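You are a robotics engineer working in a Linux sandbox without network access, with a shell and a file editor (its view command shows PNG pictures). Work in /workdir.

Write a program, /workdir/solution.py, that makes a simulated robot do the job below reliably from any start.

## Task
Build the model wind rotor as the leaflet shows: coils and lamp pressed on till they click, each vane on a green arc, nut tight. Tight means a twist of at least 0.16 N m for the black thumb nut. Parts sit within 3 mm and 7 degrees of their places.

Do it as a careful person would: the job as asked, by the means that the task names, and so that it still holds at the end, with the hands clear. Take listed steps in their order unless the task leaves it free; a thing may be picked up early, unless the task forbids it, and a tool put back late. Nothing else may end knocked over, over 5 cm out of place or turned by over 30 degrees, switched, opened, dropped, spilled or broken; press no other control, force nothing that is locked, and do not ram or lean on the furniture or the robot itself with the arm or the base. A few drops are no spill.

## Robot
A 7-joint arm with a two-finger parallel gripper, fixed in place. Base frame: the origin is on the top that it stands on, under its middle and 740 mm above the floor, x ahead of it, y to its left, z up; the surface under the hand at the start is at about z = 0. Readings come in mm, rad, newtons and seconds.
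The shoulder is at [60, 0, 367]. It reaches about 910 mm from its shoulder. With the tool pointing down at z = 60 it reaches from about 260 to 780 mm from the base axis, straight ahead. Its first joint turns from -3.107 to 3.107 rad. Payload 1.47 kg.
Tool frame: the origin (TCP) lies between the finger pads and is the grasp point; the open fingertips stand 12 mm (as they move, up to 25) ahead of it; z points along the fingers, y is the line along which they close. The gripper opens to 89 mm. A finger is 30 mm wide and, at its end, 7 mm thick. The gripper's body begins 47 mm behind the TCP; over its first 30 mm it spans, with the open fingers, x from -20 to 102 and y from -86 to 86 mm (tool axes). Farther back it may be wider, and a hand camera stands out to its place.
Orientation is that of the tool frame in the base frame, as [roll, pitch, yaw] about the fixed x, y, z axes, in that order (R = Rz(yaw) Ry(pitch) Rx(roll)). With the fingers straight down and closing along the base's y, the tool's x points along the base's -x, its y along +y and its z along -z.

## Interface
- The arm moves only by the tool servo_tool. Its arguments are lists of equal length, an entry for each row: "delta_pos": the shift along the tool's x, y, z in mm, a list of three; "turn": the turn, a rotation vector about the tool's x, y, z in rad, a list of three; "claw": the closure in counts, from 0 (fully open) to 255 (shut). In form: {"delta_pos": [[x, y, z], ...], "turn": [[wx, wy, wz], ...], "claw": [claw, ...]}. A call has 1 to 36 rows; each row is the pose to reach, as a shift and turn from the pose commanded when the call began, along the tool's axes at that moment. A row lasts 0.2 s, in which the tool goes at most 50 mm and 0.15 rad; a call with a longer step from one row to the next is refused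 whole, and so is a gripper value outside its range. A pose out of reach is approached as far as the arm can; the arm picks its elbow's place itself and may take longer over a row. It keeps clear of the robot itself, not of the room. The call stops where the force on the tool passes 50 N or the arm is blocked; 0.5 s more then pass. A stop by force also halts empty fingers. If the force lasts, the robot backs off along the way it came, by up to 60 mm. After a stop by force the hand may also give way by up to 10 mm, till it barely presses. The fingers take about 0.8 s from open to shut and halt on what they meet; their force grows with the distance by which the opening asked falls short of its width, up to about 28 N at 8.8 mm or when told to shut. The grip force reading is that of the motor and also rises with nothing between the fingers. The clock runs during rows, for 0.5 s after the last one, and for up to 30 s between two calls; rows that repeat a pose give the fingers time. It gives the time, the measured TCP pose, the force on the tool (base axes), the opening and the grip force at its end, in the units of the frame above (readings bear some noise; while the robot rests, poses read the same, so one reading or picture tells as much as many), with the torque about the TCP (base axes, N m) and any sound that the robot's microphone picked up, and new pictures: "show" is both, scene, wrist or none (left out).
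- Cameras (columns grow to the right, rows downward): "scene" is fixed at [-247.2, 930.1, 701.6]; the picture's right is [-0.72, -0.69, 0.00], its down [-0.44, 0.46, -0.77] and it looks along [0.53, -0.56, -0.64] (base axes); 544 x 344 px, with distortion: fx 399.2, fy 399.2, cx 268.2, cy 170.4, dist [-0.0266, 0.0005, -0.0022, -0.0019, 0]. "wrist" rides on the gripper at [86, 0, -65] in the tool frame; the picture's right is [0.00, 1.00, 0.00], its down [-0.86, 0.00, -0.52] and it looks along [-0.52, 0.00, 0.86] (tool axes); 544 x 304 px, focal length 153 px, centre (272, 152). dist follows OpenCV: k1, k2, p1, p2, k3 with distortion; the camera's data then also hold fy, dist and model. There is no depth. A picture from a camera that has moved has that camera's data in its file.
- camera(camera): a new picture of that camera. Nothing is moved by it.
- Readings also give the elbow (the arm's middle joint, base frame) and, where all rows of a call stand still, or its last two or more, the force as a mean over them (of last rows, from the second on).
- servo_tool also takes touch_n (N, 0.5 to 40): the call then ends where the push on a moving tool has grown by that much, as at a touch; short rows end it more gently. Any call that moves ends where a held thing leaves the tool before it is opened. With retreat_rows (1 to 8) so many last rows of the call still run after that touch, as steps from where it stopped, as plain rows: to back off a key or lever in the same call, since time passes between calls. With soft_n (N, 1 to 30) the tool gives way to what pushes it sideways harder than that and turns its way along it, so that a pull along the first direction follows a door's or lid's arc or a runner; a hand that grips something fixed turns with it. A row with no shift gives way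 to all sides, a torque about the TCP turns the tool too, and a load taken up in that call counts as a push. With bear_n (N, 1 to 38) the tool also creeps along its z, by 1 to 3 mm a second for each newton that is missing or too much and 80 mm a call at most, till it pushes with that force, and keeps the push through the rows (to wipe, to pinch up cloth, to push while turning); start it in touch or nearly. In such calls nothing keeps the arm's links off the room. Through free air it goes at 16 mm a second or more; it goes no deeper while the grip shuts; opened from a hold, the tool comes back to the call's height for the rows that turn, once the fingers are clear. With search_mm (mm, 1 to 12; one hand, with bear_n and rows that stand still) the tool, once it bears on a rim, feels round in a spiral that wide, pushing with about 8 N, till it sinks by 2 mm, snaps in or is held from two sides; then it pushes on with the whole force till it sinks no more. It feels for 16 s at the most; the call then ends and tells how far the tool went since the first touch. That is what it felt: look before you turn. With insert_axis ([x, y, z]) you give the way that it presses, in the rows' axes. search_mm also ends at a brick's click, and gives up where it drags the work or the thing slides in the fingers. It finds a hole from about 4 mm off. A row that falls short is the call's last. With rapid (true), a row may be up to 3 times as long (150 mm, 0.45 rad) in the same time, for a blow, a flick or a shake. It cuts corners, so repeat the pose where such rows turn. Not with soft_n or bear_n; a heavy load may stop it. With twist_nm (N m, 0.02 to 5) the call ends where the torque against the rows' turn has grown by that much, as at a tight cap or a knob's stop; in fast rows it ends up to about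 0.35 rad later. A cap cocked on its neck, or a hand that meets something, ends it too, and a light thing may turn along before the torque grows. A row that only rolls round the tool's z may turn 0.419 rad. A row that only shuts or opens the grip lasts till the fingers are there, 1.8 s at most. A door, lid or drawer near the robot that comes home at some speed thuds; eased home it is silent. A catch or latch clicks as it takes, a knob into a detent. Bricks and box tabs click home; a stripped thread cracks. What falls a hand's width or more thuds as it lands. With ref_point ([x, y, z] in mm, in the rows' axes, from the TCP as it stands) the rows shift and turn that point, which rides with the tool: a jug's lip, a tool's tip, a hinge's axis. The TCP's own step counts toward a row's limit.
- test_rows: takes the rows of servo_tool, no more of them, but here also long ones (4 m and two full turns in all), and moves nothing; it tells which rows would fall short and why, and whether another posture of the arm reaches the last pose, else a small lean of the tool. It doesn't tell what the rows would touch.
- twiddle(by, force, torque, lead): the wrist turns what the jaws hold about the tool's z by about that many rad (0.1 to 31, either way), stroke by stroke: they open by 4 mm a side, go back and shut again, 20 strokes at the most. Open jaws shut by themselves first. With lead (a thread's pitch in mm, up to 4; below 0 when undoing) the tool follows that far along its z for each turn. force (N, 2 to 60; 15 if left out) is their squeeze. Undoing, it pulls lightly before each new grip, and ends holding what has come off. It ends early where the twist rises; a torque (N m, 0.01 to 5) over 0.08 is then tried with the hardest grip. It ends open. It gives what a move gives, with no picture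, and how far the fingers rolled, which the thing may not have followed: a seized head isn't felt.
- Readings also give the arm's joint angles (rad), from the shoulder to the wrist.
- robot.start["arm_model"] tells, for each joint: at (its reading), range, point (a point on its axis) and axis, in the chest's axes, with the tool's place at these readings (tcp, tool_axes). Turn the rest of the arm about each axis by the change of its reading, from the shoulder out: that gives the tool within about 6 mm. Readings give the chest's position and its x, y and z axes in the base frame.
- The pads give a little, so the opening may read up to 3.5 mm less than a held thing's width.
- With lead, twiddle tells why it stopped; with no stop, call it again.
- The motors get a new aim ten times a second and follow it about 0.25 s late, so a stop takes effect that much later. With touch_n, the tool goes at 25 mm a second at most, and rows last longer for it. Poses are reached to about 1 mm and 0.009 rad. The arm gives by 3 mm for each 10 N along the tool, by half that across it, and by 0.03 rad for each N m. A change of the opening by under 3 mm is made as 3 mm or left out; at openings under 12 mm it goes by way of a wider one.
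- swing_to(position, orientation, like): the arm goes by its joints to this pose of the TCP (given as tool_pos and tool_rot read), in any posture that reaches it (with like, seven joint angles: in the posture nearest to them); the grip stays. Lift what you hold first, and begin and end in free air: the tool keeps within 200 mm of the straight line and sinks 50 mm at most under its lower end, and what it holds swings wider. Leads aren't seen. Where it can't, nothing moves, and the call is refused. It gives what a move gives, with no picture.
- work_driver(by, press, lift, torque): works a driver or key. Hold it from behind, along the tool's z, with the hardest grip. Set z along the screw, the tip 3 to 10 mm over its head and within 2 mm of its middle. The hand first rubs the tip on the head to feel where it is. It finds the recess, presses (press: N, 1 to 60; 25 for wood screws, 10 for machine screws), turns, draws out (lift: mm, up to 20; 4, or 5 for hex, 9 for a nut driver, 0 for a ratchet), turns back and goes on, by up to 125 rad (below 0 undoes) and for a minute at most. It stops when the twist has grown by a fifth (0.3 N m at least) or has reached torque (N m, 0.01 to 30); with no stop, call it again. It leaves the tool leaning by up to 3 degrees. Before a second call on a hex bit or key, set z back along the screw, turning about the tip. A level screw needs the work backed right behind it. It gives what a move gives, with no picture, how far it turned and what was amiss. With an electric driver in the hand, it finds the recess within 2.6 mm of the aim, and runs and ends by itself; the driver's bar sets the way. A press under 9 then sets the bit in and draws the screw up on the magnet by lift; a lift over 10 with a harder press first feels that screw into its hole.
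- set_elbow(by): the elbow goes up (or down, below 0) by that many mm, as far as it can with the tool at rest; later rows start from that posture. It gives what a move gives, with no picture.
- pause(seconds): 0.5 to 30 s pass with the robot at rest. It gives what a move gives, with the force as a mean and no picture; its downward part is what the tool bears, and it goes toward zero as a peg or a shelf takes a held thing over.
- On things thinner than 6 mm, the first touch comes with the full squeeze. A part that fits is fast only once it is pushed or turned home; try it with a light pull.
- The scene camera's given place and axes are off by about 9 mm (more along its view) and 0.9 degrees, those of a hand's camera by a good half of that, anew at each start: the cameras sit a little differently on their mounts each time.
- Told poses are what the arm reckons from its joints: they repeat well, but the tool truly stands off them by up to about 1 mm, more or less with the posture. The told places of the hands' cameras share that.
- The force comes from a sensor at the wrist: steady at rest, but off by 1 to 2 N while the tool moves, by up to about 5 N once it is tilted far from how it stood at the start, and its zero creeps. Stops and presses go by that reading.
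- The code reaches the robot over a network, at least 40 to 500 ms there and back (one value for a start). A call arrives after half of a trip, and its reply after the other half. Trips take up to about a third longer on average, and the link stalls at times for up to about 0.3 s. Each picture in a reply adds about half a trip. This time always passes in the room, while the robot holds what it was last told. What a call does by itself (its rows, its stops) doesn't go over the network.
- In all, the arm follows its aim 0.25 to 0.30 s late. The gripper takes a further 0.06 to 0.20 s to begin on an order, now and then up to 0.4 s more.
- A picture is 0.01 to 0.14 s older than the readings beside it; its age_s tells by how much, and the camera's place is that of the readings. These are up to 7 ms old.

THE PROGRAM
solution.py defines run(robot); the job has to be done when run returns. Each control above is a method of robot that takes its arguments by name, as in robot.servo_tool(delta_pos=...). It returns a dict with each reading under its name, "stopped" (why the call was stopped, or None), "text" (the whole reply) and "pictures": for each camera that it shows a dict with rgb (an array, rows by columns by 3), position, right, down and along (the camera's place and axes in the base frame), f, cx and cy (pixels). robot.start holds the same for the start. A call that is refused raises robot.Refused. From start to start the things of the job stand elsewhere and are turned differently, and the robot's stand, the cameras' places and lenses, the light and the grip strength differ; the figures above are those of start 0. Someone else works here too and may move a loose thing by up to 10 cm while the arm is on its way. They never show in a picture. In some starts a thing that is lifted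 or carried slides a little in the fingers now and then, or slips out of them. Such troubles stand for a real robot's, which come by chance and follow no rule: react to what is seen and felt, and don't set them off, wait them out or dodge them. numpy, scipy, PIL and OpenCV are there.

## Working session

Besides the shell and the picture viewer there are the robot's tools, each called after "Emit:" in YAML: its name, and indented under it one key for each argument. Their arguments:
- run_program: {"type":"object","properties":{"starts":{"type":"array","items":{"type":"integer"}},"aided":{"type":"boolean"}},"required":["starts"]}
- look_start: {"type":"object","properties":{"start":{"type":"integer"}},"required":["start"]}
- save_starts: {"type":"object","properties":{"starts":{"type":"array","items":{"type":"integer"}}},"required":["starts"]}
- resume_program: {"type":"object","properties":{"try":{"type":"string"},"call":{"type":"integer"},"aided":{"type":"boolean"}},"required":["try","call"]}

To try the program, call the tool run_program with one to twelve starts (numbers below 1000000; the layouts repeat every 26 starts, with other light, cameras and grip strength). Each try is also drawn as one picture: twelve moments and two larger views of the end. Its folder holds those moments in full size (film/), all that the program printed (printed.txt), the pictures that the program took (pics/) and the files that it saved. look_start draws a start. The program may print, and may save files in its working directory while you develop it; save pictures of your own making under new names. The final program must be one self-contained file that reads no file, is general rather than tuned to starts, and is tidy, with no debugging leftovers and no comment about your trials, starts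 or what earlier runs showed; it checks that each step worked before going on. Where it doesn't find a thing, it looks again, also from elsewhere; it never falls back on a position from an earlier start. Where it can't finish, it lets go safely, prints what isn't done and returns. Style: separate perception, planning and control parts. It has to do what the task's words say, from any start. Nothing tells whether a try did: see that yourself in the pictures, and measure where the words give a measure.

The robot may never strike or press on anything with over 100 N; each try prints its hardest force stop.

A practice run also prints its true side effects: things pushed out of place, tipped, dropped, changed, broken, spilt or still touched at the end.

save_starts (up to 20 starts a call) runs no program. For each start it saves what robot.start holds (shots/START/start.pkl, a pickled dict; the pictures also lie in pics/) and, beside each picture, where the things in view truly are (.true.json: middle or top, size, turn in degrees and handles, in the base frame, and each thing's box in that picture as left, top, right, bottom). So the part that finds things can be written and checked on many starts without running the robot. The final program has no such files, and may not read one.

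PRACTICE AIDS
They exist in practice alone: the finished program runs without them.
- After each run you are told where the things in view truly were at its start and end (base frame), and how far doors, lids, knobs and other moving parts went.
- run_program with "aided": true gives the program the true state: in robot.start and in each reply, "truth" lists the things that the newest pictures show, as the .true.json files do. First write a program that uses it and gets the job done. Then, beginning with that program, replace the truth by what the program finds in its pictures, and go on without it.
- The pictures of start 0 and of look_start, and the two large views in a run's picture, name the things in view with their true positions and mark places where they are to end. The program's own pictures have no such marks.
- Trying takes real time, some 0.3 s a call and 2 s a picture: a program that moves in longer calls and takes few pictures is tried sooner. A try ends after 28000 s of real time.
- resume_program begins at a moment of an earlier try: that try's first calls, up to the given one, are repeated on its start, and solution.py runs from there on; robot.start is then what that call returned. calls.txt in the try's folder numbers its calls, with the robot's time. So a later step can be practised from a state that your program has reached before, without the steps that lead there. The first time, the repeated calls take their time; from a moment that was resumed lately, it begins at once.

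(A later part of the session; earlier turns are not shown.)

View /workdir/v/a.png

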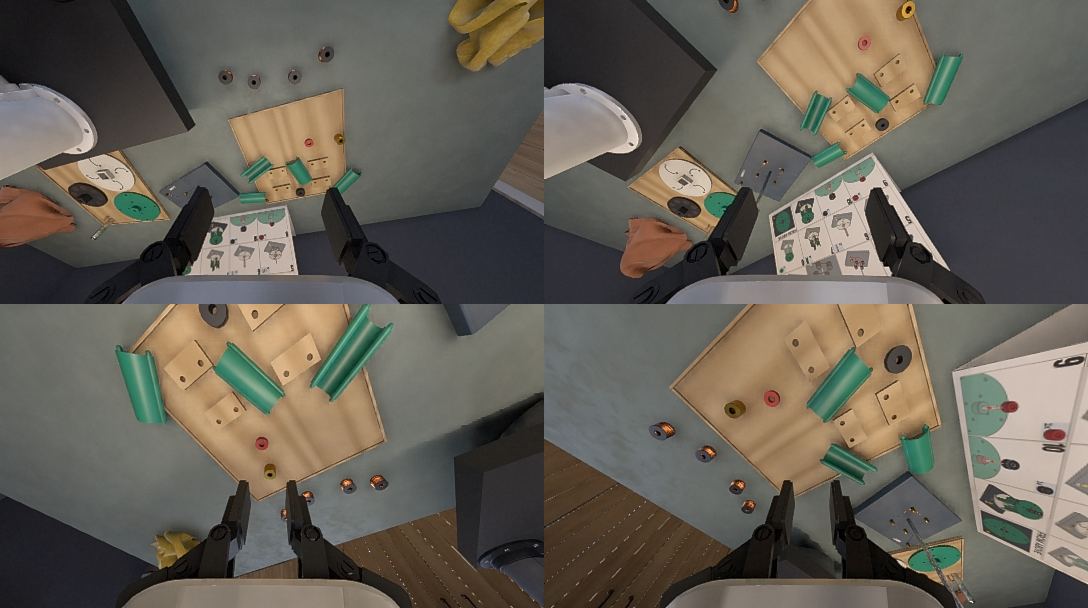

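```bash
cd /workdir && wc -l src/* && cat src/a_geometry.py src/b_parts.py
```

```text
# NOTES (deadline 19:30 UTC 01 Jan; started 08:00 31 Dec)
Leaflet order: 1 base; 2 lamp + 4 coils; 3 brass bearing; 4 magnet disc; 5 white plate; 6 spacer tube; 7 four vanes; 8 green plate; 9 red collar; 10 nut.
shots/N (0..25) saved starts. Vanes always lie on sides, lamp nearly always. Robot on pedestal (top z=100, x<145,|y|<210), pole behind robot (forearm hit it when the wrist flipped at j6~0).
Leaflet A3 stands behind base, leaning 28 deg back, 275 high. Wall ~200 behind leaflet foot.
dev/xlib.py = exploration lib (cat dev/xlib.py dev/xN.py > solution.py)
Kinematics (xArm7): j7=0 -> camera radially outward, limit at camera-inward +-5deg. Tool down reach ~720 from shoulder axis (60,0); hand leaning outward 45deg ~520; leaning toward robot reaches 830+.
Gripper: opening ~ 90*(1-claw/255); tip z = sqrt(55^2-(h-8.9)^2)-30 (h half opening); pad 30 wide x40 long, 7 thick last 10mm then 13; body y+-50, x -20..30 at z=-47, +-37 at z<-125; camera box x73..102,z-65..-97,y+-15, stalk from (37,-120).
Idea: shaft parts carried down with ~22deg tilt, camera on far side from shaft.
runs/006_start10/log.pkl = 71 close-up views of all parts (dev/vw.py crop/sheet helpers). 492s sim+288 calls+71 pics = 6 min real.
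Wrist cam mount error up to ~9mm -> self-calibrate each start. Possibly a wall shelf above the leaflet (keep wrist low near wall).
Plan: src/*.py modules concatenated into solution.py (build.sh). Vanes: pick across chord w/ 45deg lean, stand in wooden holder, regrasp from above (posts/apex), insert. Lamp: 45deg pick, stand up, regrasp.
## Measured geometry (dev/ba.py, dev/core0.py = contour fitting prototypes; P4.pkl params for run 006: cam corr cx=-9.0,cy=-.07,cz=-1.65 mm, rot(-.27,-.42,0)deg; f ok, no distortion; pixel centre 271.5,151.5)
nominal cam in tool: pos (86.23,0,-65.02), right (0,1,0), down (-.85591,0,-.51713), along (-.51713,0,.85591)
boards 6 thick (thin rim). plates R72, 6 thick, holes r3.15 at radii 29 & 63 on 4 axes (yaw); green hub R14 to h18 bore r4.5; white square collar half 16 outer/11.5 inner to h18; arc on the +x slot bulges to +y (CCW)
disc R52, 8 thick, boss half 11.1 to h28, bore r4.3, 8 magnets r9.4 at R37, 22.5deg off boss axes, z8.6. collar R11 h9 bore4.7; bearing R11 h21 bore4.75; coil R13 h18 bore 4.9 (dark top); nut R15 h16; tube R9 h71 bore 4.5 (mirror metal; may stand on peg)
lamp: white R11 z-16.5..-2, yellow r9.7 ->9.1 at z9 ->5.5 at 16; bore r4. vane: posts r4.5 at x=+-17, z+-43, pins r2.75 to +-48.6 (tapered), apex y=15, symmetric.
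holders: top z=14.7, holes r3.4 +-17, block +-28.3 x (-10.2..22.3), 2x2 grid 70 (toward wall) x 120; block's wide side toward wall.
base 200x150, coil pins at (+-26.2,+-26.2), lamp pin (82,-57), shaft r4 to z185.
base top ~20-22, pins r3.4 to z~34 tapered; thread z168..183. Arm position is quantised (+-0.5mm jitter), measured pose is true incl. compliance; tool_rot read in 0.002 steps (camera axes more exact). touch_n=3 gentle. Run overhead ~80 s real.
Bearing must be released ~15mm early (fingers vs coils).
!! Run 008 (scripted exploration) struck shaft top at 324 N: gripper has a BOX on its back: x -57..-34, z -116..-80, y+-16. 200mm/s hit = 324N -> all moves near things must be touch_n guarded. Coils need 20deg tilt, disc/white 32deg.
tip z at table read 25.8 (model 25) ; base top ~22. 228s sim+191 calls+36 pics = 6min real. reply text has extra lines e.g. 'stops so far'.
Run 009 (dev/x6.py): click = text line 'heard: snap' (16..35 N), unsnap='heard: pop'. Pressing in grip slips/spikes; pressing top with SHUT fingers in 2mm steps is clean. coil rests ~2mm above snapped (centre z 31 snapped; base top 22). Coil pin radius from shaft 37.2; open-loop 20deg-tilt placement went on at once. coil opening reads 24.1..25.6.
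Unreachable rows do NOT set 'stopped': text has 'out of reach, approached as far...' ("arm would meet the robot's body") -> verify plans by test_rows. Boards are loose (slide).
Stand (same in base frame at all starts): x -125..145, y -125..215, z 60..100; pole (-85,170) r32. Shelf: underside z~650, front edge 80 in front of leaflet foot.
## Design
a_geometry, b_parts (Shape models), c_perception (View, Chart=top-down multi-view map + template match, contour fit), d_planning (analytic IK j3=0, clearance, route), e_control (Arm), f_task. Lines with '#DBG' are stripped for the final build.
Looks with vertical tool (wide FOV), pre-grasp picture verifies, in-hand picture detects slides. Lamp: tilted grasp straight onto its pin, release, press w/ shut fingers. relocate() when no feasible grasp.
   186 src/a_geometry.py
   231 src/b_parts.py
   180 src/c_perception.py
   333 src/c_search.py
   195 src/d_planning.py
   231 src/d_qgrips.py
    57 src/dbg.py
   125 src/e_control.py
   322 src/e_worker.py
   329 src/f_task.py
  2189 total
import functools
import heapq
import itertools
import math

import cv2
import numpy as np
from scipy import ndimage
from scipy.optimize import linear_sum_assignment
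from scipy.spatial import Delaunay
from scipy.spatial.transform import Rotation

# ======================================================================================
# Geometry (mm and rad; a pose is a 4 x 4 matrix)
# ======================================================================================

EX, EY, EZ = np.eye(3)
DEG = math.pi / 180


def norm(v):
    return np.linalg.norm(v, axis=-1)


def unit(v):
    v = np.asarray(v, float)
    return v / np.maximum(norm(v), 1e-12)[..., None]


def wrap(angle, period=2 * math.pi):
    return (angle + period / 2) % period - period / 2


def heading(angle):
    return np.stack([np.cos(angle), np.sin(angle), np.zeros_like(angle)], -1)


def azimuth(v):
    return math.atan2(v[1], v[0])


def angle_between(a, b):
    return math.acos(np.clip(unit(a) @ unit(b), -1, 1))


def rotation(vector):
    return cv2.Rodrigues(np.asarray(vector, float))[0]


def rotvec(matrix):
    return Rotation.from_matrix(matrix[:3, :3]).as_rotvec()


def axes_from(z, x):
    z = unit(z)
    x = unit(x - z * (z @ x))
    return np.column_stack([x, np.cross(z, x), z])


def make_pose(position=(0, 0, 0), axes=None):
    pose = np.eye(4)
    pose[:3, 3] = position
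    if axes is not None:
        pose[:3, :3] = axes[:3, :3]
    return pose


def flat_pose(position, yaw=0.0):
    return make_pose(position, rotation(EZ * yaw))


def spin(vector):
    return make_pose(axes=rotation(vector))


def inverse(pose):
    return make_pose(-pose[:3, :3].T @ pose[:3, 3], pose[:3, :3].T)


def carry(pose, points):
    return np.asarray(points, float) @ pose[:3, :3].T + pose[:3, 3]


def place_of(pose):
    return pose[:3, 3].copy()


def yaw_of(pose):
    return azimuth(pose[:3, 0])


def shifted(pose, shift):
    return make_pose(pose[:3, 3] + shift, pose)


def turned(pose, vector, about):
    turn = rotation(vector)
    return make_pose(about + turn @ (pose[:3, 3] - about), turn @ pose[:3, :3])


def turns(count):
    return [spin(EZ * 2 * math.pi * k / count) for k in range(count)]


def column(pose, heights):
    return [shifted(pose, EZ * height) for height in heights]


def at_height(point, z):
    return np.array([point[0], point[1], z], float)


def apart(a, b):
    """Distance between points as seen from above."""
    return norm(np.asarray(a)[..., :2] - np.asarray(b)[..., :2])


def blend(a, b, share):
    turn = rotation(rotvec(b[:3, :3] @ a[:3, :3].T) * share)
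    return make_pose(a[:3, 3] + (b[:3, 3] - a[:3, 3]) * share, turn @ a[:3, :3])


def difference(a, b):
    """How far apart two poses are, in mm and in rad."""
    return norm(a[:3, 3] - b[:3, 3]), math.acos(np.clip(((a[:3, :3] * b[:3, :3]).sum() - 1) / 2, -1, 1))


def steps(a, b, length, turn):
    """Poses on the straight way from a to b, without a."""
    shift, angle = difference(a, b)
    count = max(1, math.ceil(max(shift / length, angle / turn)))
    return [blend(a, b, (k + 1) / count) for k in range(count)]


class Box:
    """A solid block."""

    def __init__(self, low, high, frame=np.eye(4)):
        self.low, self.high = np.minimum(low, high) * 1.0, np.maximum(low, high) * 1.0
        self.frame, self.into = frame, inverse(frame)

    def skeleton(self):
        ends, points = list(zip(self.low, self.high)), []
        for axis, (low, high) in enumerate(ends):
            along = np.linspace(low, high, min(10, 2 + int((high - low) / 6)))
            points += itertools.product(*ends[:axis], along, *ends[axis + 1:])
        return carry(self.frame, np.unique(points, axis=0))

    def hides(self, points, eye, skin):
        start = carry(self.into, points)
        way = carry(self.into, eye) - start + 1e-9
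        a, b = (self.low + skin - start) / way, (self.high - skin - start) / way
        return np.minimum(a, b).max(1).clip(0) < np.maximum(a, b).min(1).clip(None, 1)

    def distance(self, points):
        local = carry(self.into, points)
        out = np.maximum(self.low - local, local - self.high)
        return norm(out.clip(0)) + out.max(-1).clip(None, 0)


class Rod:
    """A solid cylinder along z."""

    def __init__(self, radius, low, high, at=(0, 0)):
        self.radius, self.low, self.high, self.at = radius, low, high, np.array(at[:2], float)

    def skeleton(self):
        around = np.linspace(0, 2 * math.pi, int(np.clip(self.radius, 3, 32)), endpoint=False)
        levels = np.linspace(self.low, self.high, min(20, 2 + int((self.high - self.low) / 10)))
        return np.concatenate([heading(around) * self.radius + at_height(self.at, z) for z in levels])

    def hides(self, points, eye, skin):
        start, way = points[:, :2] - self.at, eye - points + 1e-9
        a, b = (way[:, :2] ** 2).sum(1), (start * way[:, :2]).sum(1)
        root = np.sqrt((b * b - a * ((start ** 2).sum(1) - (self.radius - skin) ** 2)).clip(0))
        low = (self.low + skin - points[:, 2]) / way[:, 2]
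        high = (self.high - skin - points[:, 2]) / way[:, 2]
        enter = np.maximum((-b - root) / a, np.minimum(low, high)).clip(0)
        return enter < np.minimum((root - b) / a, np.maximum(low, high)).clip(None, 1)

    def distance(self, points):
        z = points[..., 2]
        out = np.stack([apart(points, self.at) - self.radius, np.maximum(self.low - z, z - self.high)], -1)
        return norm(out.clip(0)) + out.max(-1).clip(None, 0)




# ======================================================================================
# Models of the kit's parts, the furniture and the hand
# ======================================================================================

ANY, DARK, LIGHT, GREEN = range(4)  # what tells the inner side of an edge from the outer


class Edge:
    """A crease or a printed line: points, their tangents and the ways that lead outward."""

    def __init__(self, points, tangents, outward, cue):
        self.rows, self.cue = np.stack(np.broadcast_arrays(points, tangents, outward), 1), cue

    def seen_from(self, eye):
        return self.rows


class Flank:
    """The outlines of a cone with foot and head at (radius, z), where its normal's y exceeds facing."""

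    def __init__(self, foot, head, at=(0, 0), cue=ANY, facing=-2.0):
        foot, head = np.array(foot, float), np.array(head, float)
        self.profile = foot + np.outer(shares(norm(head - foot) / 3), head - foot)
        self.slope, self.at, self.cue, self.facing = unit(head - foot), at_height(at, 0), cue, facing

    def seen_from(self, eye):
        eye = eye - self.at
        (radius, z), (dr, dz) = self.profile[0], self.slope
        cosine = (radius * dz - (z - eye[2]) * dr) / (dz * max(norm(eye[:2]), 1e-6))
        sides = [np.zeros((0, 3, 3))]
        for sign in (-1, 1) if abs(cosine) < 1 else ():
            out = heading(azimuth(eye) + sign * math.acos(cosine))
            points = self.at + np.outer(self.profile[:, 0], out) + np.outer(self.profile[:, 1], EZ)
            if out[1] > self.facing:
                sides.append(np.stack(np.broadcast_arrays(points, out * dr + EZ * dz, out * dz - EZ * dr), 1))
        return np.concatenate(sides)


def shares(count):
    count = max(2, int(count))
    return (np.arange(count) + 0.5) / count


def circle(radius, z, at=(0, 0), cue=ANY):
    out = heading(2 * math.pi * shares(np.clip(2.4 * radius, 12, 72)))
    return Edge(out * radius + at_height(at, z), np.cross(EZ, out), out, cue)


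def line(a, b, outward, cue=ANY):
    a, b = np.array(a, float), np.array(b, float)
    return Edge(a + np.outer(shares(min(norm(b - a) / 2.5, 30)), b - a), unit(b - a), outward, cue)


def rectangle(x, y, z, cue=ANY):
    return [edge for s in (1, -1) for edge in (line((s * x, 2 - y, z), (s * x, y - 2, z), s * EX, cue),
                                               line((2 - x, s * y, z), (x - 2, s * y, z), s * EY, cue))]


class Shape:
    """The solids that a thing is made of and the edges that it shows, in its own frame."""

    def __init__(self, name, solids, edges=()):
        self.name, self.solids, self.edges = name, solids, edges
        skeletons = [solid.skeleton() for solid in solids]
        self.points = np.concatenate(skeletons)
        self.core = np.concatenate([0.75 * points + 0.25 * points.mean(0) for points in skeletons])[::1 + len(self.points) // 100]
        self.lows, self.highs = np.swapaxes([(points.min(0) - 2, points.max(0) + 2) for points in skeletons], 0, 1)
        self.bounds = Box(self.points.min(0), self.points.max(0))
        self.middle = (self.bounds.low + self.bounds.high) / 2
        self.size = norm(self.points - self.middle).max()
        self.radius, self.height = norm(self.points[:, :2]).max(), self.bounds.high[2]

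    def hides(self, points, eye, skin=0.25):
        return np.any([solid.hides(points, eye, skin) for solid in self.solids], 0)

    def distance(self, points, limit):
        points = points[((points > self.bounds.low - limit) & (points < self.bounds.high + limit)).all(1)]
        if not len(points):
            return limit
        near = ((points.max(0) > self.lows - limit) & (points.min(0) < self.highs + limit)).all(1)
        return min([limit] + [solid.distance(points).min() for solid in itertools.compress(self.solids, near)])


class Thing:
    """A shape at a pose. Once it is built in, it has a carrier; once it is looked at closely, views."""

    def __init__(self, shape, pose):
        self.shape, self.pose, self.carrier, self.views = shape, pose, None, []

    @property
    def points(self):
        return carry(self.pose, self.shape.points)

    @property
    def top(self):
        return at_height(self.middle, self.points[:, 2].max())

    @property
    def level(self):
        return abs(self.pose[2, 2]) > 0.9999

    @property
    def middle(self):
        return carry(self.pose, self.shape.middle)

    @property
    def upright(self):
        return abs(self.pose[2, 2]) > 0.9

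    def gap(self, other, limit):
        """The least distance to another thing, or the limit if that is less."""
        if math.dist(self.middle, other.middle) > self.shape.size + other.shape.size + limit:
            return limit
        mine = inverse(other.pose) @ self.pose
        limit = other.shape.distance(carry(mine, self.shape.points), limit)
        return self.shape.distance(carry(inverse(mine), other.shape.points), limit) if limit > 0 else limit


def ring(name, radius, height, bore, cue=ANY):
    edges = [circle(radius, height), circle(bore, height, cue=cue), circle(radius, 0), circle(bore, 0),
             Flank((radius, 1), (radius, height - 1))]
    return Shape(name, [Rod(radius, 0, height)], edges)


def lying_poses(shape):
    """The ways in which a part lies along x, with its middle over the origin."""
    height = (shape.bounds.high - shape.middle)[1]
    return [make_pose(EZ * height, axes_from(EX, x)) @ make_pose(-shape.middle) for x in ((EY, -EY) if shape is VANE else [EZ])]


def plate_holes():
    return [circle(3.15, PLATE, heading(k * math.pi / 2) * (SLOT + s * POST)) for k in range(4) for s in (1, -1)]


def base_shape():
    solids = [Box((-100, -75, 0), (100, 75, BASE_TOP)), Rod(3.8, BASE_TOP, SHAFT_TOP)]
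    edges = rectangle(100, 75, BASE_TOP - 2) + [Flank((3.8, BASE_TOP + 3), (3.8, SHAFT_TOP - 3)), circle(3.1, SHAFT_TOP)]
    for pin in COIL_PINS + [LAMP_PIN]:
        solids.append(Rod(3, BASE_TOP, PIN_TOP, pin))
        edges.append(Flank((3.3, BASE_TOP + 1), (3.0, PIN_TOP - 3), pin))
    return Shape("base", solids, edges)


def vane_shape():
    """Two posts with a pin at each end, and a bent wall between them that bulges toward y."""
    bend, centre = 19.0, np.array([0, VANE_APEX - 19.0, 0])
    solids = [Box((bend - 2.2, -4, -VANE_END), (bend - 0.3, 4, VANE_END), flat_pose(centre, math.pi / 2 + angle))
              for angle in np.linspace(-0.87, 0.87, 5)]
    edges = [Flank((bend, 2 - VANE_END), (bend, VANE_END - 2), centre, GREEN, facing=0.35)]
    wall, around = heading(math.pi / 2 + np.linspace(-1.05, 1.05, 14)), heading(2 * math.pi * shares(10))
    for end, radius in itertools.product((EZ, -EZ), (bend, bend - 2)):
        edges.append(Edge(centre + wall * radius + end * VANE_END, np.cross(EZ, wall), end, GREEN))
    for post in (POST * EX, -POST * EX):
        solids += [Rod(POST_RADIUS, -VANE_END, VANE_END, post), Rod(2.5, -VANE_TIP, VANE_TIP, post)]
        edges.append(Flank((POST_RADIUS, 2 - VANE_END), (POST_RADIUS, VANE_END - 2), post, GREEN))
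        for s in (1, -1):
            edges.append(Edge(post + around * POST_RADIUS + s * EZ * VANE_END, np.cross(EZ, around), s * EZ, GREEN))
            edges.append(Flank((2.8, s * (VANE_END + 2.2) - 2), (2.8, s * (VANE_END + 2.2) + 2), post, GREEN))
    return Shape("vane", solids, edges)


def board_shape(name, holders, pegs):
    x, y = 135, 155.3
    solids = [Box((-x, -y, 0), (x, y, BOARD_TOP))] + [Rod(3.5, BOARD_TOP, 27, peg) for peg in pegs]
    for s in (1, -1):
        solids += [Box((s * x, -y, 0), (s * (x - 3.8), y, 10)), Box((-x, s * y, 0), (x, s * (y - 3.8), 10))]
    solids += [Box((-28.3, -10.2, -9), (28.3, 22.3, 0), make_pose(holder)) for holder in holders]
    holes = [circle(3.4, holder[2], holder + s * POST * EX, DARK) for holder in holders for s in (1, -1)]
    return Shape(name, solids, rectangle(x, y, 10) + holes)


def leaflet_shapes():
    """A card that leans back from its foot, toward y; and the room round it, the wall and its shelf, to be kept out of."""
    face = make_pose((0, 0, 5.7), rotation(EX * 60.3 * DEG))
    edges = [line(*carry(face, [(s * 211, 5, 0), (s * 211, 150, 0)]), s * EX, LIGHT) for s in (1, -1)]
    edges.append(line(*carry(face, [(-205, 0, 0), (205, 0, 0)]), -EY, LIGHT))
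    return (Shape("leaflet", [Box((-211, 0, -6), (211, 301, 0), face)], edges),
            Shape("backdrop", [Box((-222, 10, -60), (222, 312, 8), face), Box((-900, 180, 0), (900, 600, 600)),
                               Box((-900, -165, 672), (900, 600, 900))]))


def finger_tip(opening):
    """How far ahead of the TCP the fingers end."""
    return math.sqrt(55 ** 2 - (opening / 2 - 8.9) ** 2) - 29.5


@functools.lru_cache(maxsize=None)
def hand_shape(opening, whole=True):
    """The whole hand, or what its own camera sees of it."""
    half, tip = opening / 2, finger_tip(opening)
    solids = [Box((-20, -50, -125), (30, 50, -47))]
    if whole:
        solids += [Rod(44, -250, -125), Box((-58, -19, -117), (-20, 19, -78)), Box((-38, -45, -125), (38, 45, -77)),
                   Box((73, -15, -97), (102, 15, -62)), Box((30, -15, -130), (90, 15, -90))]
    for s in (1, -1):
        solids += [Box((-15, s * half, tip - 10), (15, s * (half + 7), tip)),
                   Box((-15, s * half, tip - 40), (15, s * (half + 13), tip - 10)),
                   Box((-15, s * (half + 2), tip - 58), (15, s * (half + 26), tip - 40)),
                   Box((-15, s * (half + 2), -95), (15, s * (half + 42), tip - 58))]
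    return Shape("hand", solids)


BASE_TOP, PIN_TOP, SHAFT_TOP, BOARD_TOP, PLATE = 22.0, 35.0, 185.0, 6.0, 6.0
SLOT, POST, POST_RADIUS, VANE_APEX, VANE_END, VANE_TIP = 46.0, 17.0, 4.4, 15.1, 43.0, 48.6
PIN_LENGTH = VANE_TIP - VANE_END
COIL_PINS = [np.array([26.3 * a, 26.3 * b, BASE_TOP]) for a in (1, -1) for b in (1, -1)]
LAMP_PIN = np.array([80.6, -56.2, BASE_TOP])
HOLDERS = [np.array([x, y, 14.3]) for x in (60, -60) for y in (25, 95)]

BASE, VANE = base_shape(), vane_shape()
VANE_HOLES = Shape("holes", [Box((-25, -8, -VANE_TIP), (25, 8, -VANE_END))], [circle(3.3, -VANE_END, s * POST * EX, DARK) for s in (1, -1)])
COIL, BEARING, TUBE = ring("coil", 12.9, 18, 4.9), ring("bearing", 10.8, 21, 4.75, DARK), ring("spacer tube", 8.8, 71, 4.5)
COLLAR, NUT = ring("collar", 10.8, 9, 4.7), ring("thumb nut", 14.8, 15, 4.25)
LAMP = Shape("lamp", [Rod(10.8, 0, 14), Rod(9.1, 14, 24), Rod(6.8, 24, 32)],
             [circle(10.8, 0), circle(4, 0), circle(10.8, 14), circle(6.8, 32), Flank((10.8, 1), (10.8, 13.5)),
              Flank((9.2, 15), (9.1, 24)), Flank((9.1, 24.5), (6.8, 32))])
DISC = Shape("magnet disc", [Rod(52, 0, 8), Box((-11.1, -11.1, 8), (11.1, 11.1, 28))],
             [circle(52, 8), circle(4.2, 28)] + rectangle(11.1, 11.1, 28)
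             + [circle(9.4, 8.6, heading((k + 0.5) * math.pi / 4) * 37) for k in range(8)])
WHITE_PLATE = Shape("white plate", [Rod(72, 0, PLATE), Box((-15.9, -15.9, PLATE), (15.9, 15.9, 18))],
                    [circle(72.3, PLATE)] + rectangle(15.9, 15.9, 18) + rectangle(11.4, 11.4, 18) + plate_holes())
GREEN_PLATE = Shape("green plate", [Rod(72, 0, PLATE), Rod(13.8, PLATE, 18)],
                    [circle(72, PLATE), circle(13.8, 18), circle(4.45, 18)] + plate_holes())
VANE_BOARD, DISC_BOARD = board_shape("vane board", HOLDERS, []), board_shape("disc board", [], [(85, 110.5)])
LEAFLET, BACKDROP = leaflet_shapes()
ROTOR = Shape("rotor", [Rod(73, 43, 149), Rod(15, 149, SHAFT_TOP)])
TABLE = Shape("table", [Box((-2000, -2000, -100), (2000, 2000, 0))])
STAND = Shape("robot's stand", [Box((-125, -125, 58), (145, 215, 100)), Box((-125, -70, 0), (90, 160, 58)),
                                Rod(32, 100, 900, (-85, 170)), Rod(60, 100, 420, (60, 0))])
```

```bash
cd /workdir && cat src/dbg.py src/c_perception.py
```

```text
class DBG:  #DBG
    log, tag, time, truth, stock, resume, points, lines = [], '', 0, None, [], None, {}, []  #DBG
    @staticmethod  #DBG
    def reply(r):  #DBG
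        keys = ('time', 'tool_', 'ft_', 'torque', 'opening', 'gripper_f', 'joint', 'elbow', 'chest', 'mean f', 'stops so', 'hardest press')  #DBG
        DBG.time = r.get('time', 0)  #DBG
        extra = [l[:330] for l in r.get('text', '').split('\n') if l and not l.startswith(keys) and 'as was asked' not in l]  #DBG
        if extra: DBG.say('    >', extra)  #DBG
    @staticmethod  #DBG
    def picture(arm, r):  #DBG
        pic = dict(r['pictures']['wrist']); DBG.truth = r.get('truth')  #DBG
        pic.update(tag=DBG.tag, pose=arm.pose, q=arm.joints, opening=arm.opening, truth=r.get('truth'), time=DBG.time, step=max(DBG.points, default=0)); DBG.log.append(pic)  #DBG
    @staticmethod  #DBG
    def note(**k):  #DBG
        if DBG.log: DBG.log[-1].update(k)  #DBG
    @staticmethod  #DBG
    def error(thing):  #DBG
        key = {'vane': 'rotor vane', 'white plate': 'white', 'green plate': 'green'}.get(thing.shape.name, thing.shape.name)  #DBG
        t = min([t for t in DBG.truth or [] if key in t['name']], key=lambda t: norm(thing.middle - t['centre']), default=None)  #DBG
        if not t: return ''  #DBG
        per = {'vane': 180, 'base': 360, 'white plate': 90, 'green plate': 90, 'magnet disc': 90}.get(thing.shape.name)  #DBG
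        return 'ERR%s' % np.round(thing.middle - t['centre'], 1) + (' yaw %.1f' % wrap(yaw_of(thing.pose) / DEG - t['yaw'], per) if per else '') + ' tilt %d' % t['tilt']  #DBG
    @staticmethod  #DBG
    def nearest(sc, pose, op, load=None, ign=()):  #DBG
        if posture(pose) is None: return 'ik'  #DBG
        bodies = [Thing(hand_shape(round(op)), pose)] + ([Thing(load.shape, pose @ load.pose)] if load else [])  #DBG
        g = min((h.gap(t, 30), h.shape.name[:1] + '-' + t.shape.name[:6]) for t in sc.things if t not in ign for h in bodies); c = sc.clearance(pose, op, load, 30, ign)  #DBG
        return 'ok' if c >= 30 else 'arm %.0f' % c if c < g[0] - .1 and g[0] > 0 else '%s %.1f' % (g[1], g[0])  #DBG
    @staticmethod  #DBG
    def why(sc, a, b, op, load):  #DBG
        return [([int(p[2, 3]) for _, p in sc.exits(x, op, load)] or [DBG.nearest(sc, p, op, load) for p in column(x, (0, 23, 45, 90))], posture(x)) for x in (a, b)]  #DBG
    @staticmethod  #DBG
    def say(*a):  #DBG
        DBG.lines.append(' '.join(' '.join(str(np.round(x, 2) if isinstance(x, (float, np.floating)) else np.round(x, 1) if isinstance(x, np.ndarray) else x).split()) for x in (DBG.time, '#%d' % (len(DBG.log) - 1)) + a))  #DBG
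    @staticmethod  #DBG
    def checkpoint(job, k, name):  #DBG
        import copy; DBG.say('=====', k, name)  #DBG
        DBG.points[k] = copy.deepcopy(dict(step=k, time=DBG.time, camera=vars(job.camera), claw=job.arm.claw, aim=job.arm.aim, things=[dict(pose=t.pose, shape=t.shape.name, carrier=t.carrier and job.scene.things.index(t.carrier)) for t in job.scene.things[2:]]))  #DBG
    @staticmethod  #DBG
    def restore(job):  #DBG
        s = DBG.resume  #DBG
        if not s: return 0  #DBG
        job.camera = Camera.__new__(Camera); vars(job.camera).update(s['camera']); job.arm.claw, job.arm.aim = s['claw'], s['aim']  #DBG
        job.scene = DBG.scene(s)  #DBG
        return s['step']  #DBG
    @staticmethod  #DBG
    def scene(s):  #DBG
        scene = Scene(); names = {v.name: v for v in list(globals().values()) if isinstance(v, Shape)}  #DBG
        scene.things += [Thing(names[t['shape']], t['pose']) for t in s['things']]  #DBG
        for a, t in zip(scene.things[2:], s['things']): a.carrier = scene.all(BASE)[0] if t.get('built_in') else t.get('carrier') and scene.things[t['carrier']]  #DBG
        return scene  #DBG
    @staticmethod  #DBG
    def save():  #DBG
        import pickle; pickle.dump(DBG.log, open('log.pkl', 'wb')); pickle.dump(DBG.points, open('points.pkl', 'wb')); open('say.txt', 'w').write('\n'.join(DBG.lines) + '\n')  #DBG
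np.set_printoptions(precision=2, suppress=True, linewidth=170)  #DBG


# ======================================================================================
# Perception: pictures, and the fit of a model's edges to them
# ======================================================================================

# How far a pose may give, along and about the base's x, y and z.
FLAT = np.array([30, 30, 0.01, 1e-4, 1e-4, 0.5])
LEVEL = np.array([30, 30, 10, 1e-4, 1e-4, 0.5])
FREE = np.array([30, 30, 10, 0.5, 0.5, 0.5])


def sample(image, uv):
    flat = np.zeros((-(-uv.size // 2048) * 1024 + 1024, 2), np.float32)
    flat[:uv.size // 2] = uv.reshape(-1, 2)
    values = cv2.remap(image, flat.reshape(-1, 1024, 2), None, cv2.INTER_CUBIC, borderMode=cv2.BORDER_REPLICATE)
    return values.reshape(len(flat), -1)[:uv.size // 2].reshape(uv.shape[:-1] + image.shape[2:])


TONES = "green", "red", "yellow", "wood", "white", "slate", "dark", "spot", "ground"


def ramp(values, zero, one):
    return ((values - zero) / (one - zero)).clip(0, 1)


def tones_of(rgb, white):
    """For each pixel, how well it fits each of the TONES."""
    logs = np.log((cv2.GaussianBlur(rgb, (0, 0), 0.6) + 4) / (white + 4)).astype(np.float32)
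    light, red, blue = np.log(np.exp(logs).mean(-1)), logs[..., 0] - logs[..., 1], logs[..., 2] - logs[..., 1]
    purple, warm = red + blue, red - blue
    usual = cv2.medianBlur((200 + 60 * light).clip(0, 255).astype(np.uint8), 31)
    lighter = light - (usual.astype(np.float32) - 200) / 60
    grey = ramp(purple, -0.07, -0.01) * ramp(purple, 0.35, 0.2) * ramp(abs(warm), 0.4, 0.25)
    return np.dstack([ramp(red, -0.25, -0.45) * ramp(purple, -0.2, -0.35),
                      ramp(purple, 0.25, 0.5) * ramp(red, 0.3, 0.5),
                      ramp(blue, -0.33, -0.55) * ramp(purple, -0.17, -0.35),
                      ramp(warm, 0.1, 0.28) * ramp(warm, 0.8, 0.6) * ramp(abs(purple + 0.08), 0.25, 0.15) * ramp(light, -1.4, -1),
                      ramp(light, -0.6, -0.35) * ramp(abs(warm), 0.25, 0.12) * ramp(abs(purple), 0.14, 0.05),
                      grey * ramp(warm, -0.05, -0.13) * ramp(light, -1.5, -1.1) * ramp(light, -0.2, -0.45),
                      grey * ramp(light, -0.6, -0.95),
                      ramp(abs(lighter), 0.08, 0.3),
                      ramp(purple, 0.01, -0.04) * ramp(purple, -0.35, -0.2) * ramp(light, -1.7, -1.3)])


def told_pose(picture):
    axes = np.column_stack([picture[key] for key in ("right", "down", "along")])
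    return make_pose(picture["position"], Rotation.from_matrix(axes).as_matrix())


class Camera:
    """The hand camera: its told place on the tool, how it truly sits off that, its white and how clear its edges are."""

    def __init__(self, picture, tool):
        self.mount, self.error = inverse(tool) @ told_pose(picture), np.zeros(6)
        self.white, self.clarity = np.full(3, 200.0), 1.0


class View:
    """One picture of the hand camera."""

    def __init__(self, camera, picture, opening):
        self.camera, self.hand, self.told = camera, hand_shape(round(opening), False), told_pose(picture)
        self.tool = self.told @ inverse(camera.mount)
        self.rgb, self.toned = picture["rgb"].astype(np.float32), None
        self.focal, self.centre = picture["f"], np.array([picture["cx"], picture["cy"]]) - 0.5

    @property
    def pose(self):
        return self.told @ make_pose(self.camera.error[:3], rotation(self.camera.error[3:]))

    @property
    def eye(self):
        return place_of(self.pose)

    def project(self, points):
        local = carry(inverse(self.pose), points)
        return local[..., :2] / local[..., 2:].clip(1e-3) * self.focal + self.centre

    def shows(self, points, others=()):
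        """Which points lie in the picture, hidden neither by the hand nor by the other things."""
        seen = np.all(np.abs(self.project(points) - self.centre) < self.centre - 3, 1)
        for thing, skin in [(Thing(self.hand, self.tool), -1.5)] + [(thing, -0.5) for thing in others]:
            into = inverse(thing.pose)
            if seen.any():
                seen[seen] = ~thing.shape.hides(carry(into, points[seen]), carry(into, self.eye), skin)
        return seen

    @property
    def tones(self):
        if self.toned is None or self.toned[0] is not self.camera.white:
            self.toned = self.camera.white, tones_of(self.rgb, self.camera.white)
        return self.toned[1]

    def slants(self):
        """For each pixel, the way across its edge with the angle doubled; short where there is no clear edge."""
        logs = np.log(cv2.GaussianBlur(self.rgb, (0, 0), 0.6) + 40)
        across = cv2.Sobel(logs, -1, 1, 0) + 1j * cv2.Sobel(logs, -1, 0, 1)
        doubled, energy = (ndimage.gaussian_filter(values.sum(-1), 0.6) for values in (across ** 2, abs(across) ** 2))
        return (np.dstack([doubled.real, doubled.imag]) / (energy[..., None] + 0.1)).astype(np.float32)

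    def match(self, thing, shifts, others=()):
        """For each shift of the thing, how well its outline runs along the picture's edges."""
        points, normals, _ = self.outline(thing, others)
        doubled = (normals @ [1, 1j]) ** 2
        found = sample(self.slants, self.project(points + shifts[:, None]))
        return (found[..., 0] @ doubled.real + found[..., 1] @ doubled.imag) / (len(points) + 15)

    def outline(self, thing, others=()):
        """The thing's edge points in sight: their places, their outward ways in the picture, their cues."""
        eye = carry(inverse(thing.pose), self.eye)
        pieces = [edge.seen_from(eye) for edge in thing.shape.edges]
        cues = np.repeat([edge.cue for edge in thing.shape.edges], [len(piece) for piece in pieces])
        local = np.concatenate(pieces)
        points, (tangents, outward) = carry(thing.pose, local[:, 0]), (local[:, 1:] @ thing.pose[:3, :3].T).swapaxes(0, 1)
        uv = self.project(points)
        normals = unit(self.project(points + 0.1 * tangents) - uv)[:, ::-1] * [1, -1]
        normals *= np.sign(((self.project(points + 0.1 * outward) - uv) * normals).sum(1))[:, None]
        seen = ~thing.shape.hides(local[:, 0], eye) & self.shows(points, others)
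        if GREEN in cues:
            rays = unit(local[:, 0] - eye)
            beside = unit(np.cross(rays, local[:, 1]))
            beside *= np.sign((beside * local[:, 2]).sum(1))[:, None]
            seen &= ~thing.shape.hides(eye + 3 * (local[:, 0] + 0.7 * beside - eye), eye, 0)
        return points[seen], normals[seen], cues[seen]

    def nearest_edges(self, points, normals, cues, reach):
        """For each point, how many pixels outward the best edge within reach lies, and its strength."""
        offsets = np.arange(-reach - 0.75, reach + 0.76, 0.25)
        uv = self.project(points)[:, None] + normals[:, None] * offsets[:, None]
        sideways = (normals[:, ::-1] * [0.6, -0.6])[:, None]
        profile = sum(sample(self.rgb, uv + k * sideways) for k in (-1, 0, 1)) / 3
        strength = edge_strength(profile[:, :-4], profile[:, 4:], cues[:, None])
        before, here, after = strength[:, :-2], strength[:, 1:-1], strength[:, 2:]
        offsets = offsets[3:-3] + 0.125 * (before - after) / np.minimum(before - 2 * here + after, -1e-6)
        peaks = here * ((here >= before) & (here >= after))
        best = np.arange(len(points)), (peaks / (1 + (offsets / reach) ** 2)).argmax(1)
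        return offsets[best].clip(-reach, reach), peaks[best].clip(0, 1)


def edge_strength(inner, outer, cues):
    """About 1 where the colours on the two sides make a clear edge of the cue's kind."""
    step = (outer - inner) / (6 + 0.06 * (outer + inner).mean(-1, keepdims=True))
    return np.choose(cues, [norm(step) / 1.7, step.mean(-1), -step.mean(-1), step @ [1.2, -0.9, 0]])


def fit(things, views, give, reaches=(3, 2, 1.5), others=(), calibrate=False, frame=np.eye(3)):
    """Moves the things, and if asked the camera's error, till the edges lie on those of the views."""
    camera = views[0].camera
    stiffness = 1 / np.concatenate([np.tile(give, len(things)), [6] * 3 + [0.012] * 3]) ** 2
    moved = np.concatenate([np.zeros(6 * len(things)), camera.error * calibrate])
    for reach in reaches:
        rows, misses, trust = [], [], []
        for (k, thing), view in itertools.product(enumerate(things), views):
            points, normals, cues = view.outline(thing, others)
            offsets, strength = view.nearest_edges(points, normals, cues, reach)
            axes, rays = view.pose[:3, :3], carry(inverse(view.pose), points)
            slope = np.column_stack([normals, -(normals * rays[:, :2]).sum(1) / rays[:, 2]]) * view.focal / rays[:, 2:]
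            row = np.zeros((len(points), len(moved)))
            pull = slope @ axes.T
            row[:, 6 * k:6 * k + 6] = np.hstack([pull @ frame, np.cross(points - thing.middle, pull) @ frame])
            row[:, -6:] = -np.hstack([slope, np.cross(rays, slope)]) * calibrate
            rows.append(row), misses.append(offsets), trust.append(strength ** 2)
        rows, misses, trust = map(np.concatenate, (rows, misses, trust))
        step = np.zeros(len(moved))
        for spread in reach * np.array([1, 0.5, 0.35, 0.3]):
            weighted = rows.T * trust / (1 + ((misses - rows @ step) / spread) ** 2) ** 2
            step = np.linalg.solve(weighted @ rows + np.diag(stiffness), weighted @ misses - stiffness * moved)
        moved += step
        camera.error += step[-6:]
        for thing, change in zip(things, step.reshape(-1, 6)):
            thing.pose = shifted(turned(thing.pose, frame @ change[3:], thing.middle), frame @ change[:3])


def agreement(thing, view, others=()):
    """The share of the thing's edges in sight that the picture bears out."""
    points, normals, cues = view.outline(thing, others)
    offsets, strength = view.nearest_edges(points, normals, cues, 1.5)
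    return (strength * np.exp(-(offsets / 0.8) ** 2)).sum() / (len(points) + 3) / view.camera.clarity
```

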